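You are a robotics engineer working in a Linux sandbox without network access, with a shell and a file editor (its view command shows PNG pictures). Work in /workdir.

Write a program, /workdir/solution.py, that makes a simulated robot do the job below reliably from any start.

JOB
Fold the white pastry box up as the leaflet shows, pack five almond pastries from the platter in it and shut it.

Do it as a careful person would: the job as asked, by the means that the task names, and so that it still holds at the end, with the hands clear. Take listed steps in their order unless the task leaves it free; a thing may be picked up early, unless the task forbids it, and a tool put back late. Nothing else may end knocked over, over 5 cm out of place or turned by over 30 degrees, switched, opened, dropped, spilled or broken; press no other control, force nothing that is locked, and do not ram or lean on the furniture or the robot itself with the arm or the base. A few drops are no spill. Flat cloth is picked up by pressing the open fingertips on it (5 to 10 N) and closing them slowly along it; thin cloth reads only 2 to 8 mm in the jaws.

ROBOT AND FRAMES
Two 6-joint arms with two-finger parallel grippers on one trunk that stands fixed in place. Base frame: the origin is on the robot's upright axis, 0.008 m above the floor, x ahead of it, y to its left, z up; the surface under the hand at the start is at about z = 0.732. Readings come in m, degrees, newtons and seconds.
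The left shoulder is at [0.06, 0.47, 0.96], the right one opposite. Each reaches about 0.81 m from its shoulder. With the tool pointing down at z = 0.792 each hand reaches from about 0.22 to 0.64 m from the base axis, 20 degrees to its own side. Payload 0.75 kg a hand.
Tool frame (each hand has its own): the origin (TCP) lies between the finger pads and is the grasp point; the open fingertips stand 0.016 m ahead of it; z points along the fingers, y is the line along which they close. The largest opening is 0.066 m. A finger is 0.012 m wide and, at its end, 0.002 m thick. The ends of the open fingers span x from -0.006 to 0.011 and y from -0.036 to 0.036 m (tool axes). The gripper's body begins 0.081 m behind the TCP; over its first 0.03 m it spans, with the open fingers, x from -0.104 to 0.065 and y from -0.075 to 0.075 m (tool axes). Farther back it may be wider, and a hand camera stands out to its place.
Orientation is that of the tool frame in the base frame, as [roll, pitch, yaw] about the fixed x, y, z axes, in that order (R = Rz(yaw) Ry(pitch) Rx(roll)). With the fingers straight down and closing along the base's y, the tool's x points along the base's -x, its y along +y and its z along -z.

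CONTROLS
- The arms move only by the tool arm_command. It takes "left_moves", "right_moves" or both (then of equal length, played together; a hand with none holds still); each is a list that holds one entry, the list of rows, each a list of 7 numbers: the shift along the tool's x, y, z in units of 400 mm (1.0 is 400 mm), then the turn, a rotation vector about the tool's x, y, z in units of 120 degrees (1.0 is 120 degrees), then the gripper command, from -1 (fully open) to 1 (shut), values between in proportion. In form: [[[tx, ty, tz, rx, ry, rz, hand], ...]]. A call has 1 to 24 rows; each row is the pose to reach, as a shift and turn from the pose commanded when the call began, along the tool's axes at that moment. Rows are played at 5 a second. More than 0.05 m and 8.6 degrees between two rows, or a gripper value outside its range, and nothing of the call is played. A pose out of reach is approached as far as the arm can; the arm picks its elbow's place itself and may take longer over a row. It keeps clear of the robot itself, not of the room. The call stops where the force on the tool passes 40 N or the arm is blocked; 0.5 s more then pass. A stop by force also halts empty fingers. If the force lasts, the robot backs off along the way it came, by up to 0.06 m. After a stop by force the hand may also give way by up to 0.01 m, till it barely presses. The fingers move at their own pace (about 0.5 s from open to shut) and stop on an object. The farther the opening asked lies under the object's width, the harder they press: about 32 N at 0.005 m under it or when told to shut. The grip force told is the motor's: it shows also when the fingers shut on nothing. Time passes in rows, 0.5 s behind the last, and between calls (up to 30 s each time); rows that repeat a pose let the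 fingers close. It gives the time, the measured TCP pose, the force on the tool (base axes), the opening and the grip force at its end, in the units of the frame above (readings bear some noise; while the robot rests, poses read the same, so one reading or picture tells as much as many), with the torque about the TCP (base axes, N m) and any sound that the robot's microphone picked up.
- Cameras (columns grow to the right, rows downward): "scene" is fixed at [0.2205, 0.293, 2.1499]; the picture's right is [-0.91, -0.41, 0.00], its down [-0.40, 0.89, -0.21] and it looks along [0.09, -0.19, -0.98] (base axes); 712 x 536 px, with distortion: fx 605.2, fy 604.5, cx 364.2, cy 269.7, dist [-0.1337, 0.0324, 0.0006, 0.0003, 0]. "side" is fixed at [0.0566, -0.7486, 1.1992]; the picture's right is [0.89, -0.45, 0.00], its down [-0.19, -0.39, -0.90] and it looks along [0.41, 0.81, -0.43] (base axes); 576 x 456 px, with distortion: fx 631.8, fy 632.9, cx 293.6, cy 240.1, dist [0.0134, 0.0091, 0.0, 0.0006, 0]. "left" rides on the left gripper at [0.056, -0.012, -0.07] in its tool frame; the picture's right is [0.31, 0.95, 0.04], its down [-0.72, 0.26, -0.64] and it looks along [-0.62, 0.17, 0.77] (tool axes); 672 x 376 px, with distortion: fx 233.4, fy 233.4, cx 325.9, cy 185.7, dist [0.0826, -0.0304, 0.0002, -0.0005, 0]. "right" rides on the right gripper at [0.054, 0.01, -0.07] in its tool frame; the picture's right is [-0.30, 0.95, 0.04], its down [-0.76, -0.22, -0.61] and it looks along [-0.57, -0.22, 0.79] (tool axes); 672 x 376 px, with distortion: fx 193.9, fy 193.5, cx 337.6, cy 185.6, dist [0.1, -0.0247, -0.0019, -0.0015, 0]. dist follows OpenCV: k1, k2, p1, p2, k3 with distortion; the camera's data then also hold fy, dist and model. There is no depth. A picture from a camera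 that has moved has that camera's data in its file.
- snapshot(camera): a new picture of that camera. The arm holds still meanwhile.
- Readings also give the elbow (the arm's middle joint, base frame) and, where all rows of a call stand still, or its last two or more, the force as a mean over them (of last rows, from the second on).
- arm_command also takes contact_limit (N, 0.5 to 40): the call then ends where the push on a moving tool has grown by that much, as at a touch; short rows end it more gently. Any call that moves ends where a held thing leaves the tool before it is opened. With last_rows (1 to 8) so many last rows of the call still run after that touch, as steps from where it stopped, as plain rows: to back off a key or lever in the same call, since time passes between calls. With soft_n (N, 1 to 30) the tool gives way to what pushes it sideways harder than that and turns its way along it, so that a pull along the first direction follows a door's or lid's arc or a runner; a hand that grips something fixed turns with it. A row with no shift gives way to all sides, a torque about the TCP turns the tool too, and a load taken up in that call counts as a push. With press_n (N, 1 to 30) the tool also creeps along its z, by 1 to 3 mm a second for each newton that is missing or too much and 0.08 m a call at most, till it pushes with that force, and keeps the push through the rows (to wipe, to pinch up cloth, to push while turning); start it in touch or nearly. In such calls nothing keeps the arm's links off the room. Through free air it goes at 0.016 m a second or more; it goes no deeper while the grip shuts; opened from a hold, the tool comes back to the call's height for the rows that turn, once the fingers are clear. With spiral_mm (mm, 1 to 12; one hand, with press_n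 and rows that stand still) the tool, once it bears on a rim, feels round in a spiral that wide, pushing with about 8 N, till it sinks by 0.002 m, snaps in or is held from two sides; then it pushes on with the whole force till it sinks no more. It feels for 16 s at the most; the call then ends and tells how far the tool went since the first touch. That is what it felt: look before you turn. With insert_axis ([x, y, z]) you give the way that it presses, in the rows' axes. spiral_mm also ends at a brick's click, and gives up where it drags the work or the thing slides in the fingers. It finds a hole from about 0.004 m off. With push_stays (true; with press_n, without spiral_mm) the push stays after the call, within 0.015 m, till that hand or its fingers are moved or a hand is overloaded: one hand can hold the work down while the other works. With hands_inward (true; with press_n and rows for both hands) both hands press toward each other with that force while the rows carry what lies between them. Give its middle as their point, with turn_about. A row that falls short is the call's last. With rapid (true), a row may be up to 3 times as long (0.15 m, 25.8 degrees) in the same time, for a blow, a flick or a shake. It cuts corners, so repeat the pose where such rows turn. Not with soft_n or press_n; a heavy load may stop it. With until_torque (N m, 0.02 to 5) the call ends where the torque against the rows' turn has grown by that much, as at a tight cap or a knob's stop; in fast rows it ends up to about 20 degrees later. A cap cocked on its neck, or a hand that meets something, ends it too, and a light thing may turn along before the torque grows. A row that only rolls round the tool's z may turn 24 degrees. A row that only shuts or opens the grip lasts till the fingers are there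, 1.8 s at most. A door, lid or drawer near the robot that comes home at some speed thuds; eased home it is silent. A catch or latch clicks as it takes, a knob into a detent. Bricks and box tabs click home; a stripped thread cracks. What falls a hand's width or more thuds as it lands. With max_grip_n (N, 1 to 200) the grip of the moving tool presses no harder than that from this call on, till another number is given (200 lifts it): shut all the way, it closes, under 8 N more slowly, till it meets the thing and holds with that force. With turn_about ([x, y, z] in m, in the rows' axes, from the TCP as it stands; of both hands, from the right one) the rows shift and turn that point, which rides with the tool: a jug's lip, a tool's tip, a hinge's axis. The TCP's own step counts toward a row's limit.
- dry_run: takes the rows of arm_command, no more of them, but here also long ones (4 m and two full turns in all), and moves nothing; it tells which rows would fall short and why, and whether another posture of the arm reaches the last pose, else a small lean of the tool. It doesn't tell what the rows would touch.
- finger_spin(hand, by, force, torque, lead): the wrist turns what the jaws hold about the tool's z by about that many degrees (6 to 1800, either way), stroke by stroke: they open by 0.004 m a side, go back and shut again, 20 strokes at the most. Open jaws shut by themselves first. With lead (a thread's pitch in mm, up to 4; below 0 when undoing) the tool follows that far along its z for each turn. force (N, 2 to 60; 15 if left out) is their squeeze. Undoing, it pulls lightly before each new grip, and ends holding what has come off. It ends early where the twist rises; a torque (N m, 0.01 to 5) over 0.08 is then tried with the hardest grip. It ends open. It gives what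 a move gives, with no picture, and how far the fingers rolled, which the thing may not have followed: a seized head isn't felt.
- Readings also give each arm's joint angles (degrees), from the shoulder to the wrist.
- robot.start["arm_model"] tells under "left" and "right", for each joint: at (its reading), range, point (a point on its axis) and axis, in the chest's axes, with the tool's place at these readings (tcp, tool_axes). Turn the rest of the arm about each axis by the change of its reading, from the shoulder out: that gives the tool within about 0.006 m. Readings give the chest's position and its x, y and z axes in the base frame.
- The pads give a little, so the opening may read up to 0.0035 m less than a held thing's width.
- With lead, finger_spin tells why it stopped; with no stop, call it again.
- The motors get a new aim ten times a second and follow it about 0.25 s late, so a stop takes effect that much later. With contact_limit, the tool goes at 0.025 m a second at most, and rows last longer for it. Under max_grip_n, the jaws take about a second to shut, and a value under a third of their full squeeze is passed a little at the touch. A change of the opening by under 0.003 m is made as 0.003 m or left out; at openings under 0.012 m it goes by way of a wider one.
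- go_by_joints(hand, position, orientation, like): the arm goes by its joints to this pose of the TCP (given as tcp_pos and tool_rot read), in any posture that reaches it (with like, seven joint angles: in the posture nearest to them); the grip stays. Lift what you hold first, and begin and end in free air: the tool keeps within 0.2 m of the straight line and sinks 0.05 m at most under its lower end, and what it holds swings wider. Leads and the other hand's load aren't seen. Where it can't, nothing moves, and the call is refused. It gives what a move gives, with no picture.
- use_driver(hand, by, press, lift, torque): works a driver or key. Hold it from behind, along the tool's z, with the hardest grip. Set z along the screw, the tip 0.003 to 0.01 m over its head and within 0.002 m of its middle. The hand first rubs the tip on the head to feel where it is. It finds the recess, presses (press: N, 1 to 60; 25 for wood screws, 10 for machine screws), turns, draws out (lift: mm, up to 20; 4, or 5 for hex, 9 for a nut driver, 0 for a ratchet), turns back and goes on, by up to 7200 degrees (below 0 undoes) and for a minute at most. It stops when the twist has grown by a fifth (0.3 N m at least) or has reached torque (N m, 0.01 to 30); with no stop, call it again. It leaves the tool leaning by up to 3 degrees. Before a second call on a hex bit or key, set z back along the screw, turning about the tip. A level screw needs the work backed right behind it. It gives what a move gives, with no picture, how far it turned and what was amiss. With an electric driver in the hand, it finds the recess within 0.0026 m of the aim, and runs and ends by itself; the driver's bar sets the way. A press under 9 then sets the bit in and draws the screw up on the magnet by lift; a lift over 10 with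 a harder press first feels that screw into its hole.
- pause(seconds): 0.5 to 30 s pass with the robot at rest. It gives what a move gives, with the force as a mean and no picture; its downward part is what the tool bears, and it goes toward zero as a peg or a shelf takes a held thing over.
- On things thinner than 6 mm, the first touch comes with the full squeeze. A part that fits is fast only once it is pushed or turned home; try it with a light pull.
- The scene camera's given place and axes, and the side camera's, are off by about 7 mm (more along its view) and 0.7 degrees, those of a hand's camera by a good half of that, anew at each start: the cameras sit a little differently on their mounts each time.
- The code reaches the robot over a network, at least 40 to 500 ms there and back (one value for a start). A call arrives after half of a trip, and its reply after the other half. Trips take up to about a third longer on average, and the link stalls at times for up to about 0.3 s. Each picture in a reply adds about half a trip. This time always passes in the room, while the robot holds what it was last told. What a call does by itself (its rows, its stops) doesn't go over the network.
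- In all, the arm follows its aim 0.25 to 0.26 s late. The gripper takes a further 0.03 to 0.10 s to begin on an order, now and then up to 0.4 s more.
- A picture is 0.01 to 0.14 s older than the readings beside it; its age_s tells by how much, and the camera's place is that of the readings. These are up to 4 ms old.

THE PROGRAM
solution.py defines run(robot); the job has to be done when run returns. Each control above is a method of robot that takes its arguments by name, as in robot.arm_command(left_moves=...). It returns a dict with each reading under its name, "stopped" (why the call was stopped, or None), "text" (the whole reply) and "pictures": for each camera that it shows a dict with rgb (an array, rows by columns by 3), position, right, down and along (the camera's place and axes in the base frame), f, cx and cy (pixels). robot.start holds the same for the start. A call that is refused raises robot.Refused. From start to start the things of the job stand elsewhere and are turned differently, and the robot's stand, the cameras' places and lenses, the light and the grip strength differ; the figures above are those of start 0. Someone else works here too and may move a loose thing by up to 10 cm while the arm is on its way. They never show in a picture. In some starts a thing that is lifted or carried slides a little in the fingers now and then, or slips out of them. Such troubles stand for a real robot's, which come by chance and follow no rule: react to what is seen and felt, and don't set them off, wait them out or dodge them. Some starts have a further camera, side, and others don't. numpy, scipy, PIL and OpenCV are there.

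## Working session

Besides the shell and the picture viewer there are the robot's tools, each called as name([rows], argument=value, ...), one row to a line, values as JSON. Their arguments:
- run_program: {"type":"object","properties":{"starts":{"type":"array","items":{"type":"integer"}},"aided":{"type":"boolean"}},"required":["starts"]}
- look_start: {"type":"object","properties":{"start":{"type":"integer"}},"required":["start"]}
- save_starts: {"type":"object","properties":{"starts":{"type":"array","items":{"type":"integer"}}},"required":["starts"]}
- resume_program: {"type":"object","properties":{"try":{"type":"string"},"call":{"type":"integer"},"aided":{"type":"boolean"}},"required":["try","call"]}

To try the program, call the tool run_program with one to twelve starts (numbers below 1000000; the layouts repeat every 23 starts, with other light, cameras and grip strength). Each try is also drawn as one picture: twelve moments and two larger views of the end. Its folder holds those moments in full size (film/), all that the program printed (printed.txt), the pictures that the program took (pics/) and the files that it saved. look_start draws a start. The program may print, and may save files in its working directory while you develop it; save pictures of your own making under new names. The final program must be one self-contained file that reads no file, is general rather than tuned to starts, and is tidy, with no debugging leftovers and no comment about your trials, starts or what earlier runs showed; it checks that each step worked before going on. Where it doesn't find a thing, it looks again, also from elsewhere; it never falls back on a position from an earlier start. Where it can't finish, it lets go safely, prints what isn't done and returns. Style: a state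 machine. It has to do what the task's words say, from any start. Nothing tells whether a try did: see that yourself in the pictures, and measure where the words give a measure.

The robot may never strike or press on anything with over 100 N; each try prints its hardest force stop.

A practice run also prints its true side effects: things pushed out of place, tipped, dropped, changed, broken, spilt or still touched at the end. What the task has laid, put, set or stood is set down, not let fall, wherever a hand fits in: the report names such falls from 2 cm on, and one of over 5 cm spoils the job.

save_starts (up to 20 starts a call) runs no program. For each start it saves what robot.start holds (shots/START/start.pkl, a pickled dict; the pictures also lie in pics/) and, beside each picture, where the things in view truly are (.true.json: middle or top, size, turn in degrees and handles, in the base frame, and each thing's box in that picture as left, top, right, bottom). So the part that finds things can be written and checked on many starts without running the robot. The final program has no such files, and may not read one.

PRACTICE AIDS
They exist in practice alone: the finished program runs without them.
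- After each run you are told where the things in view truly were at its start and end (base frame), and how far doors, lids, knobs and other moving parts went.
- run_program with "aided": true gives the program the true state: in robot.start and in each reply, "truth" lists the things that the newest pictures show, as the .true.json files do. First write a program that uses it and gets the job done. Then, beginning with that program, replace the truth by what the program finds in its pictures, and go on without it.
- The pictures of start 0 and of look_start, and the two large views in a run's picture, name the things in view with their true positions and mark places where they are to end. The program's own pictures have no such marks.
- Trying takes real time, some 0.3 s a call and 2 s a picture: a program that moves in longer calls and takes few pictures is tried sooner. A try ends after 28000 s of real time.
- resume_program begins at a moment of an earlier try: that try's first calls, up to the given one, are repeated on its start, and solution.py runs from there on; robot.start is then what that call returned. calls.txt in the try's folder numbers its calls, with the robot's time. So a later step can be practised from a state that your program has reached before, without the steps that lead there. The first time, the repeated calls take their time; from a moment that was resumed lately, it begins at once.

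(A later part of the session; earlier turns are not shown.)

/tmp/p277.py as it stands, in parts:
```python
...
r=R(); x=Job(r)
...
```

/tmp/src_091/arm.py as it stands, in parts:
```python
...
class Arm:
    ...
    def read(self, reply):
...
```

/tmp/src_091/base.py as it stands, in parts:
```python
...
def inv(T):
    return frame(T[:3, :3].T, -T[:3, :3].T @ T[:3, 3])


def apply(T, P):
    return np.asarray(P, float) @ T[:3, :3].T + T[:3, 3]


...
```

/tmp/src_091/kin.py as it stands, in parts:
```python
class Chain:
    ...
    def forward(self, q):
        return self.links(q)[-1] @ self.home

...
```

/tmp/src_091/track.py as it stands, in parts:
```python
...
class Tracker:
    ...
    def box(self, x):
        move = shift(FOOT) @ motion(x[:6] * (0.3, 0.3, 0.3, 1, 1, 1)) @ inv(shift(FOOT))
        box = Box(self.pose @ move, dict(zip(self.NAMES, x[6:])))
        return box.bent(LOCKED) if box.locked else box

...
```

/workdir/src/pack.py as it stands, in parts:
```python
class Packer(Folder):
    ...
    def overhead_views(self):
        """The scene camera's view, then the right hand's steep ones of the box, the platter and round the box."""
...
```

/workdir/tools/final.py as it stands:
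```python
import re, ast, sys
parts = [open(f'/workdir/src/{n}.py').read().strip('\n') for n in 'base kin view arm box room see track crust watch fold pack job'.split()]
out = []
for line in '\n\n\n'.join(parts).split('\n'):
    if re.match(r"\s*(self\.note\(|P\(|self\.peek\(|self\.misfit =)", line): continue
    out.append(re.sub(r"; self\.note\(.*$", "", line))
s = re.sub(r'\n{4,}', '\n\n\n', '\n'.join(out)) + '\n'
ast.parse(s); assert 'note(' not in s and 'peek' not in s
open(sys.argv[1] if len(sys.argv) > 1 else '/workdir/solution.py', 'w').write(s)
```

```bash
cd /workdir && cat src/watch.py; cat src/arm.py
```

```text
class Watcher(Mover):
    """Finds the things, calibrates the arms and the cameras on the flat blank, and keeps track of the box."""

    ARM_SPREAD = vec(1.5, 0.6, 0.6, 3, 3, 3, 0.4, 0.4, 0.4, 4, 4, 8)

    def __init__(self, robot):
        super().__init__(robot)
        self.scene_mount, self.palettes, self.platter, self.leaflet = np.eye(4), {}, None, []
        self.origin, self.windows = None, {}
        self.lenses = {camera: View(robot.start["pictures"][camera]) for camera in ("scene", *HANDS)}

    def look(self, camera):
        view = View(self.robot.snapshot(camera=camera)["pictures"][camera])
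        if camera in HANDS:
            arm = self.arms[HANDS.index(camera)]
            view.posture = arm.chain.inverse(view.pose @ inv(arm.told_mount), arm.q)
            view.pose = arm.chain.forward(view.posture + arm.offset) @ arm.mount
        else:
            view.pose = view.pose @ self.scene_mount
        view.palette, view.backdrop = self.palettes.get(camera), self.backdrop
        if view.palette is None:
            if self.box and view.inside(view.pixels(self.box.rim())).mean() > 0.2:
                chart = around(view, self.box, 0.08, 0.005)
            else:
                chart = Map(view, shift(0, 0, self.table), (0.25, -0.35), (0.62, 0.55), 0.005)
            view.palette = Palette(chart.rgb)
        return view

    def sighting(self, arm, target, heading, slope, distance, roll, lift=0.3):
        """Joint angles that show the target in the part of the hand's picture that the fingers leave free."""
        sight = tool_axes(arm.mount[:3, 2] - lift * arm.mount[:3, 1], vec(0, 1, 0))
        R = turn(UP, heading) @ turn((0, 1, 0), slope - 90) @ DOWN @ turn(UP, roll)
        return arm.angles(frame(R, target - distance * R[:, 2]) @ inv(frame(sight, arm.mount[:3, 3])))

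    def glance(self, arm):
        """A view from this hand, high over its side of the table."""
        self.travel(arm, arm.angles(frame(DOWN, (0.36, 0.14 if arm is self.left else -0.22, self.table + 0.29))))
        self.take(self.robot.pause(seconds=0.5))
        view = self.look(arm.name)
        self.park(arm)
        return view

    def leads(self):
        """One after another, poses to seek the blank round: before the robot, and where each hand sees card."""
        guesses = [shift(0.42, 0.15, self.table), frame(turn(UP, 180), (0.42, 0.3, self.table))]
        yield guesses
        for view in map(self.glance, self.arms):
            yield [search_box(view, Box(guess), 0.45, range(-88, 89, 4)).pose for guess in guesses]

    def find_blank(self):
        """Look over the table for the flat blank and what stands round it; gives the view."""
        def fit(guess):
            def model(x):
                return Box(rough @ motion([0, 0, *x]))

            rough = search_box(view, Box(guess), 0.25, range(-88, 89, 4)).pose
            x, _, fitting, plain = align(model, [view], vec(3, 10, 10, 10), (6, 3, 2))
            return fitting, plain, model(x)

        self.park(*self.arms)
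        for guesses in self.leads():
            view = self.look("scene")
            fitting, plain, box = max(map(fit, guesses), key=lambda option: option[0])
            if fitting >= max(150, 0.7 * plain):
                self.box, self.palettes["scene"] = box, view.palette
                self.survey(view)
                return view
        raise Trouble("the flat box is not to be seen")

    def survey(self, view):
        self.origin, self.table = self.box.pose, self.box.pose[2, 3] - HALF
        self.leaflet = find_leaflet(view, self.box)
        self.locate_platter(view)
        self.backdrop = Backdrop(view, self.box, self.things)

    def locate_platter(self, view):
        platter = find_platter(view, self.table) or find_platter(self.glance(self.right), self.table)
        if platter is None:
            raise Trouble("the platter is not to be seen")
        self.platter = pose, half = platter
        self.things[:] = self.leaflet + [block(pose, (*-half, -0.006), (*half, 0.024))]

    def sight_blank(self, view, box, radii):
        """The blank's pose in the camera's frame and the weights of that measurement, or None."""
        guess = inv(view.pose) @ box.pose
        x, information, fitting, plain = align(lambda x: Box(view.pose @ motion(x) @ guess), [view],
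                                               vec(4, 4, 4, 20, 20, 20), radii)
        if fitting < max(50, 0.75 * plain):
            return None
        covariance = np.linalg.inv(information + 1e-4 * np.eye(6)) + np.diag(vec(0.05, 0.05, 0.05, 0.3, 0.3, 0.3) ** 2)
        return motion(x) @ guess, np.linalg.cholesky(np.linalg.inv(covariance)).T

    def survey_postures(self, arm, count):
        """Postures, as unlike each other as can be, from which the hand's camera sees the blank."""
        random, options = np.random.default_rng(0), []
        middle = self.box.pose @ shift(0, 0.17 * self.box.reversed, 0)
        for _ in range(3000):
            target = apply(middle, random.uniform((-0.08, -0.14, 0), (0.08, 0.12, 0)))
            q = self.sighting(arm, target, *random.uniform((-180, 40, 0.22, -50), (180, 80, 0.36, 50)))
            if arm.margin(q) > 12 and len(options) < 120:
                T, balls = arm.chain.forward(q), arm.balls(q, OPEN)
                if T[2, 2] < -0.6 and T[2, 3] > self.table + 0.09 and clearance(balls, self.BODY + self.things) > 0.045:
                    options.append((T[2, 3], q))
        if len(options) < count:
            raise Trouble(f"the {arm.name} hand can't get a view of the box")
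        postures = np.array([q for _, q in sorted(options, key=lambda option: -option[0])])
        chosen, scale = [postures[0]], vec(2, 2, 1.5, 1.5, 1.5, 0.6)
        while len(chosen) < count:
            chosen.append(postures[np.linalg.norm((postures[:, None] - chosen) * scale, axis=2).min(1).argmax()])
        for k in range(1, count):
            chosen[k:] = sorted(chosen[k:], key=lambda q: np.abs(q - chosen[k - 1]).max())
        return chosen

    def adjust(self, sights, x):
        """Fit the joints' offsets, the cameras' mounts and the blank's pose to all sights; gives the misfit of each."""
        def misfit(x):
            blank, parts = self.origin @ motion([0, 0, *x[24:]]), dict(zip(self.arms, x[:24].reshape(2, 2, 6)))
            out = []
            for arm, view, seen, weights in sights:
                camera = arm.chain.forward(view.posture + parts[arm][0]) @ arm.told_mount @ motion(parts[arm][1])
                out.append(weights @ amounts(inv(camera) @ blank @ inv(seen)))
            return np.concatenate(out)

        for _ in range(2):
            x[:] = refit(misfit, x, np.r_[self.ARM_SPREAD, self.ARM_SPREAD, 2, 25, 25, 25], 30, 2)[0]
        for arm, (offset, mount) in zip(self.arms, x[:24].reshape(2, 2, 6)):
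            arm.offset, arm.mount = offset, arm.told_mount @ motion(mount)
        self.box = Box(self.origin @ motion([0, 0, *x[24:]]))
        return np.abs(misfit(x)).reshape(-1, 6).max(1)

    def calibrate(self):
        """Look at the blank from many postures, to learn where the fingers and the cameras truly are."""
        scene, sights = self.find_blank(), []
        before, x = self.box, np.zeros(28)
        for arm in self.arms:
            for q in self.survey_postures(arm, 12):
                self.travel(arm, q)
                self.take(self.robot.pause(seconds=0.5))
                view = self.look(arm.name)
                rough = sum(sight[0] is arm for sight in sights) < 4
                seen = None if rough else self.sight_blank(view, self.box, (8, 5, 3, 2))
                if not seen:
                    guess = search_box(view, self.box, 0.07, range(-9, 10, 3))
                    seen = self.sight_blank(view, guess, (20, 12, 8, 5, 3, 2))
                if seen:
                    sights.append((arm, view, *seen))
                    misfits = self.adjust(sights, x)
                self.note('sight %s' % (seen and misfits.round(1)[-3:]))
            self.park(arm)
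        for arm in self.arms:
            good = [sight[1] for k, sight in enumerate(sights) if sight[0] is arm and misfits[k] < 5]
            if len(good) < 7:
                raise Trouble(f"the {arm.name} hand's views of the box don't agree")
            self.palettes[arm.name] = Palette(np.vstack([around(view, self.box, 0.08, 0.01).rgb for view in good]))
            lit = self.palettes[arm.name].bright(np.max([view.rgb for view in good], 0)) > 0.5
            self.windows[arm.name] = cv2.blur(np.pad(lit[3:-3, 3:-3], 3).astype(np.float32), (15, 15))
        self.scene_mount = self.scene_mount @ self.scene_error(scene, before)
        calibrated = self.box.pose
        view = self.find_blank()
        if np.abs(amounts(inv(calibrated) @ self.box.pose)[2:5]).max() > 1.5:
            raise Trouble("the box was moved while it was being looked at")
        self.box = Box(calibrated)
        self.survey(view)

    def scene_error(self, view, box):
        """The least change of the scene camera's pose that puts the blank, seen as `box`, where the arms found it."""
        seen = self.sight_blank(view, box, (3, 2, 2))
        if seen is None:
            raise Trouble("the flat box is not to be seen")

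        def misfit(x):
            error = amounts(inv(view.pose @ motion(x)) @ self.box.pose @ inv(seen[0]))
            return np.r_[5 * seen[1] @ error, x / (0.7, 0.7, 0.7, 7, 7, 14)]

        return motion(optimize.least_squares(misfit, np.zeros(6)).x)

    def lookout(self, arm):
        """Bring the hand to where its camera sees the box from the side and leaves the scene camera's view free."""
        points, lens, eye = self.box.rim()[::5], self.lenses[arm.name], self.lenses["scene"].pose[:3, 3]
        middle, beside, blocks = points.mean(0), self.aside(arm), self.box.blocks() + self.doubts()
        facing = yaw_of(self.box.pose) + 180 * self.box.reversed + (-15 if arm is self.left else 75)

        def worth(q):
            if arm.margin(q) < 10 or q[2] > 142 or arm.is_barred([q]):
                return -9.0
            lens.pose, balls = arm.chain.forward(q + arm.offset) @ arm.mount, arm.balls(q, arm.gap)
            shown = sample(self.windows[arm.name], lens.pixels(points)) * ~hidden(points, lens.pose[:3, 3], beside)
            best = middle - 0.3 * vec(cos(45) * cos(facing), cos(45) * sin(facing), -sin(45))
            return (1.5 * shown.mean() - hidden(points, eye, balls + (0, 0, 0, 0.01)).mean()
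                    - 1.5 * np.linalg.norm(lens.pose[:3, 3] - best) - np.abs(q - arm.q).max() / 3000)

        options = [self.sighting(arm, middle, facing + swing, *rest) for swing, *rest in itertools.product(
            range(-45, 46, 15), (38, 48, 58), (0.3, 0.37), (-160, -50, -20, 0, 20, 50, 160), (0.15, 0.45))]
        for q in sorted(options, key=worth, reverse=True):
            if self.ease(arm, [q], arm.gap, blocks, True, beside) == 1:
                if worth(q) > worth(arm.q) + 0.08:
                    self.travel(arm, q)
                return

    def see(self, *arms):
        """Look at the box from above and with these hands, and bring its model up to date."""
        for arm in arms:
            self.lookout(arm)
        self.play(*(Path(arm).to(arm.tips, OPEN, rows=2).to(rows=2) for arm in arms), max_grip_n=FULL_GRIP)
        self.track([self.look(camera) for camera in ["scene"] + [arm.name for arm in arms]])

    def watch(self):
        self.see(*self.arms)
        return True

    def search(self):
        """Look for the box farther afield, at first with the arms out of the way."""
        self.let_go(*self.arms)
        self.park(*self.arms)
        view = self.look("scene")
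        boxes = [search_box(view, box, 0.3, range(-60, 61, 4)) for box in self.guesses()]
        evidence = Evidence(view, boxes)
        self.box = max(boxes, key=lambda box: evidence.score(box.frames()))
        return self.watch()

    def track(self, views):
        """Fit the box to the views, of which the first is from above."""
        boxes = [box if box.tipped else search_box(views[0], box, 0.14, range(-30, 31, 3)) for box in self.guesses()]
        boxes += [guess for guess, box in zip(self.guesses(), boxes)
                  if np.linalg.norm((guess.pose - box.pose)[:, 3]) > 0.012]
        evidence = [Evidence(view, boxes) for view in views]
        box = Tracker(evidence, boxes[0]).solve(boxes)
        self.misfit = evidence[0].misfit(box)
        if evidence[0].misfit(box) > 0.08:
            raise Trouble("the box doesn't look as it should")
        self.box, self.seen = box, dict(box.angles)

    def approach(self, task, alone=True):
        """Bring the hand to its task, and make sure that the box has stayed where it was."""
        path = super().approach(task, alone)
        if not (task.partner or self.engaged(self.other(task.arm))):
            self.confirm()
        return path

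    def confirm(self):
        """A view from above that shows the box still in its place."""
        view = self.look("scene")
        found = search_box(view, self.box, 0.12, range(-18, 19, 3))
        evidence = Evidence(view, [self.box, found])
        if evidence.score(found.frames()) > evidence.score(self.box.frames()) + 1200:
            raise Trouble("the box has been moved")
        return view


class Trouble(Exception):
    """A step did not work out."""


class Arm:
    """One arm: its calibration, its last command, its last reading, and the postures that the robot has barred."""

    STIFFNESS = vec(3.0, 4.0, 3.5, 2.0, 2.5, 0.5)
    HAND = vec([3, 3, -8, 8], [3, -3, -8, 8], [1, 9, -34, 14], [1, -9, -34, 14], [0, 13, -66, 21], [0, -13, -66, 21],
               [0, -57, -114, 28], [0, -25, -117, 30], [0, 25, -117, 30], [0, 57, -114, 28], [55, 0, -94, 22],
               [-86, 0, -128, 33], [-48, 0, -138, 22], [0, 0, -150, 36], [0, 0, -190, 32]) / 1000

    def __init__(self, name, start):
        self.name = name
        self.chain = Chain(start["arm_model"][name], frame(np.array(start["chest axes"]).T, start["chest position"]))
        self.offset, self.grasp, self.barred = np.zeros(6), np.eye(4), []
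        self.read(start)
        self.mount = self.told_mount = inv(self.chain.forward(self.q)) @ View(start["pictures"][name]).pose
        self.aim_gap = self.gap
        self.assume(self.q)

    def read(self, reply):
        R = Rotation.from_euler("xyz", reply[self.name + "_tool_rot"], degrees=True).as_matrix()
        angles = np.array(reply[self.name + "_joint angles"])[Chain.USED]
        q = self.chain.inverse(frame(R, reply[self.name + "_tcp_pos"]) @ shift(0, 0, TIP), angles)
        self.q = angles if q is None or np.abs(q - angles).max() > 1.5 else q
        self.gap = reply[self.name + "_finger_gap"]
        self.grip = reply[self.name + "_finger_force"]
        self.force = np.array(reply[self.name + "_ft_force"])

    def assume(self, q):
        """Take q as what the motors are now told."""
        self.told, self.wanted = q.copy(), self.q.copy()
        self.slack, self.trim = np.full(6, 0.5), np.zeros(6)
        self.aim, self.aim_push = self.tips, np.zeros(3)

    @property
    def pose(self):
        return self.chain.forward(self.q + self.offset)

    @property
    def tips(self):
        """The frame that the steps are planned in: between the fingertips, y closing, z going in."""
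        return self.pose @ inv(self.grasp)

    def tcp(self, q):
        """The tool's pose as the robot itself reckons it."""
        return self.chain.forward(q) @ shift(0, 0, -TIP)

    def angles(self, T):
        q = self.chain.inverse(T)
        return None if q is None else q - self.offset

    def margin(self, q):
        """Degrees to the nearest joint limit or to a stretched elbow or wrist; negative out of reach."""
        if q is None:
            return -90.0
        return min((q - self.chain.range[:, 0]).min(), (self.chain.range[:, 1] - q).min(), q[4] - 8, q[2] - 22)

    def is_barred(self, postures):
        return any((np.abs(postures - q).max(1) < 5).any() for q in self.barred)

    def balls(self, q, gap):
        """Balls (x, y, z, radius) that fill out the fingers (the first six), the hand and the forearm."""
        links = self.chain.links(np.asarray(q) + self.offset)
        hand = self.HAND + np.outer([1, -1] * 3 + [0] * (len(self.HAND) - 6), (0, gap / 2, 0, 0))
        parts = ((links[5] @ self.chain.home, hand),
                 (links[2], np.c_[np.linspace(self.chain.points[2], self.chain.points[4], 6), [0.045] * 6]))
        centres = np.concatenate([P[:, :3] @ T[..., :3, :3].swapaxes(-1, -2) + T[..., None, :3, 3]
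                                  for T, P in parts], -2)
        radii = np.concatenate([P[:, 3:] for _, P in parts])
        return np.concatenate([centres, np.broadcast_to(radii, (*centres.shape[:-1], 1))], -1)

    def lag(self, q):
        """How far friction leaves each joint off its command, going up and going down."""
        shoulder, elbow = self.chain.weight(q)
        return (vec(-0.15, 0.2, 0.25 * elbow - 0.85, -0.3, -0.3, -0.3),
                vec(0.15, 0.25 * shoulder + 0.55, 0.3 * elbow - 0.1, 0.3, 0.3, 0.3))

    def command(self, T, push):
        """Motor angles that bring the tool to T with the given push, allowing for friction."""
        q = self.angles(T @ self.grasp)
        if self.margin(q) < -4 or np.abs(q - self.wanted).max() > 90:
            self.assume(self.told)
            raise Trouble(f"a pose is out of the {self.name} arm's reach")
        self.slack = np.clip(self.slack - (q - self.wanted) / 0.12, 0, 1)
        rising, falling = self.lag(q)
        self.wanted, self.aim, self.aim_push = q, T, push
        load = self.chain.jacobian(q)[:3].T @ push / self.STIFFNESS
        slack = 0.5 + (self.slack - 0.5) * np.interp(-push[2], (0, 10), (1.0, 0.45))
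        q = q - rising - slack * (falling - rising) + load + self.trim
        return np.clip(q, self.chain.range[:, 0] + 0.5, self.chain.range[:, 1] - 0.5)


class Path:
    """Steps (pose, finger gap, push) for one arm, five a second."""

    def __init__(self, arm):
        self.arm, self.steps = arm, []

    @property
    def end(self):
        return self.steps[-1] if self.steps else (self.arm.aim, self.arm.aim_gap, self.arm.aim_push)

    def to(self, T=None, gap=None, push=None, step=0.035, degrees=7.0, rows=1):
        A, gap0, push0 = self.end
        T, gap = A if T is None else T, gap0 if gap is None else gap
        push = push0 if push is None else np.asarray(push, float) * np.ones(3)
        rows = int(np.ceil(max(rows, np.linalg.norm(T[:3, 3] - A[:3, 3]) / step,
                               np.linalg.norm(rotvec(A[:3, :3].T @ T[:3, :3])) / degrees)))
        for t in np.arange(1, rows + 1) / rows:
            self.steps.append((blend(A, T, t), gap0 + t * (gap - gap0), push0 + t * (push - push0)))
        return self

    def through(self, frames, **pace):
        for T in frames:
            self.to(T, **pace)
        return self


class Rig:
    """Both arms and the cameras."""

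    def __init__(self, robot):
        self.robot = robot
        self.left, self.right = self.arms = [Arm(name, robot.start) for name in HANDS]
        self.heard = ""

    def take(self, reply):
        for arm in self.arms:
            arm.read(reply)
        self.heard += " ".join(line for line in reply["text"].split("\n") if line.startswith("heard"))
        return reply

    def rows(self, arm, goals):
        """Rows that take the arm through these motor angles and finger gaps."""
        home, rows = inv(arm.tcp(arm.told)), []
        for goal in goals:
            D = home @ arm.tcp(goal[:6])
            rows.append([*(D[:3, 3] / 0.4).tolist(), *(rotvec(D[:3, :3]) / 120).tolist(),
                         float(np.clip(1 - 2 * goal[6] / OPEN, -1, 1))])
        arm.told, arm.aim_gap = goals[-1, :6], goals[-1, 6]
        return [rows]

    def filled(self, arms, goals):
        """The goals, with more between those that are over a row apart."""
        out = [np.array([np.r_[arm.told, arm.aim_gap] for arm in arms])]
        for goal in goals:
            steps = [amounts(inv(arm.tcp(a[:6])) @ arm.tcp(b[:6])) for arm, a, b in zip(arms, out[-1], goal)]
            parts = max(max(np.linalg.norm(step[:3]) / 7.8, np.linalg.norm(step[3:]) / 46) for step in steps)
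            out.extend(np.linspace(out[-1], goal, int(parts) + 2)[1:])
        return np.array(out[1:])

    def play(self, *paths, carrying=False, **options):
        """Play the paths together. Unless `carrying`, go on where what is between the fingers gives way."""
        arms, count = [path.arm for path in paths], max(len(path.steps) for path in paths)
        steps = zip(*(path.steps + [path.end] * (count - len(path.steps)) for path in paths))
        goals = np.array([[np.r_[arm.command(T, push), gap] for arm, (T, gap, push) in zip(arms, step)]
                          for step in steps])
        while len(goals):
            goals, done = self.filled(arms, goals), 24
            moves = {arm.name + "_moves": self.rows(arm, goals[:done, k]) for k, arm in enumerate(arms)}
            try:
                reply = self.take(self.robot.arm_command(**moves, **options))
                amiss = "an arm fell short of its aim" if "out of reach" in reply["text"] else reply["stopped"]
            except self.robot.Refused as refusal:
                amiss = str(refusal)
            if amiss and "left the tool" in amiss and not carrying:
                row = re.search(r"in row (\d+)", amiss)
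                done = int(row.group(1)) if row else done
                for arm in arms:
                    arm.told = arm.q
            elif amiss:
                for arm in arms:
                    arm.assume(arm.q)
                    arm.barred += [arm.q] * ("fell short" in amiss)
                raise Trouble(amiss)
            goals = goals[done:]

    def jump(self, arm, q):
        """Go straight to these joint angles, which also makes the command known exactly.

        The robot would take a way of its own if the tool strayed far from a straight line, so wide swings go in parts.
        """
        way = arm.tcp(np.linspace(arm.q, q, 20))[:, :3, 3]
        stray = np.linalg.norm(np.cross(way - way[0], unit(way[-1] - way[0] + 1e-6)), axis=1).max()
        if stray > 0.16 or way[:, 2].min() < way[[0, -1], 2].min() - 0.04:
            for part in ((arm.q + q) / 2, q):
                self.jump(arm, part)
            return
        told = q - np.where(q > arm.q, *arm.lag(q))
        tcp = arm.tcp(told)
        try:
            reply = self.take(self.robot.go_by_joints(
                hand=arm.name, position=tcp[:3, 3].tolist(), like=np.insert(told, 2, 0).tolist(),
                orientation=Rotation.from_matrix(tcp[:3, :3]).as_euler("xyz", degrees=True).tolist()))
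        except self.robot.Refused:
            return self.glide(arm, q)
        arm.assume(arm.q if reply["stopped"] else told)
        if reply["stopped"]:
            raise Trouble(str(reply["stopped"]))

    def glide(self, arm, q):
        """Go straight to these joint angles by rows; they stay barred if that fails."""
        arm.barred.append(q)
        path = Path(arm)
        for posture in np.linspace(arm.q, q, int(np.abs(q - arm.q).max() / 5) + 2):
            path.to(arm.chain.forward(posture + arm.offset) @ inv(arm.grasp), push=0)
        self.play(path)
        arm.barred.pop()
```

```bash
cd /workdir && cat > /tmp/q2.py <<'EOF'
exec(open('/tmp/p277.py').read())
import time
x.park=lambda *a:None
x.confirm=lambda: 'scene'
x.locate_platter=lambda v:None
x.take=lambda r:None
r.pause=lambda seconds:None
log=[]
def trav(arm,q): log.append(q); print('   travel',q.round(), 'cam', (apply(inv(x.box.pose),(arm.chain.forward(q+arm.offset)@arm.mount)[:3,3])*1000).round())
x.travel=trav
x.look=lambda n:n
for i in range(3):
    t=time.time()
    print(list(x.overhead_views()), round(time.time()-t,2))
EOF
python3 /tmp/q2.py
```

```text
   travel [ 51.  42.  58.  21.  69. -48.] cam [ -18. -142.  205.]
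   travel [29. 48. 43. 13. 95. 27.] cam [  70. -259.  254.]
   travel [ 46.  51.  36.  11. 100.  15.] cam [ -18. -150.  249.]
   travel [ 64.  50.  39.   9. 100.   3.] cam [-142.  -75.  249.]
   travel [50. 53. 38.  1. 69. 17.] cam [ 17. -92. 205.]
['scene', 'right', 'right', 'right', 'right', 'right'] 0.02
   travel [ 51.  42.  58.  21.  69. -48.] cam [ -18. -142.  205.]
   travel [29. 48. 43. 13. 95. 27.] cam [  70. -259.  254.]
   travel [ 53.  50.  38.   1. 103. -39.] cam [ -22. -171.  249.]
   travel [ 71.  49.  41.   5. 101. -21.] cam [-168.  -75.  249.]
   travel [ 44.  44.  54.  15.  65. -24.] cam [  32. -172.  205.]
['scene', 'right', 'right', 'right', 'right', 'right'] 0.02
   travel [ 51.  42.  58.  21.  69. -48.] cam [ -18. -142.  205.]
   travel [29. 48. 43. 13. 95. 27.] cam [  70. -259.  254.]
   travel [46. 47. 45. 14. 91. 43.] cam [ -15. -122.  249.]
   travel [60. 45. 48. 13. 92. 28.] cam [-130.  -68.  249.]
   travel [ 43.  52.  39.  14.  72. -23.] cam [  57. -163.  205.]
['scene', 'right', 'right', 'right', 'right', 'right'] 0.02
```

```bash
cd /workdir && python3 tools/final.py && awk 'length>120' solution.py | wc -l && python3 -c "import solution; print('ok')" && wc -l solution.py && rm -rf /tmp/src_093 && cp -r src /tmp/src_093 && cp solution.py /tmp/solution_093.py
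```

```text
0
ok
2685 solution.py
```

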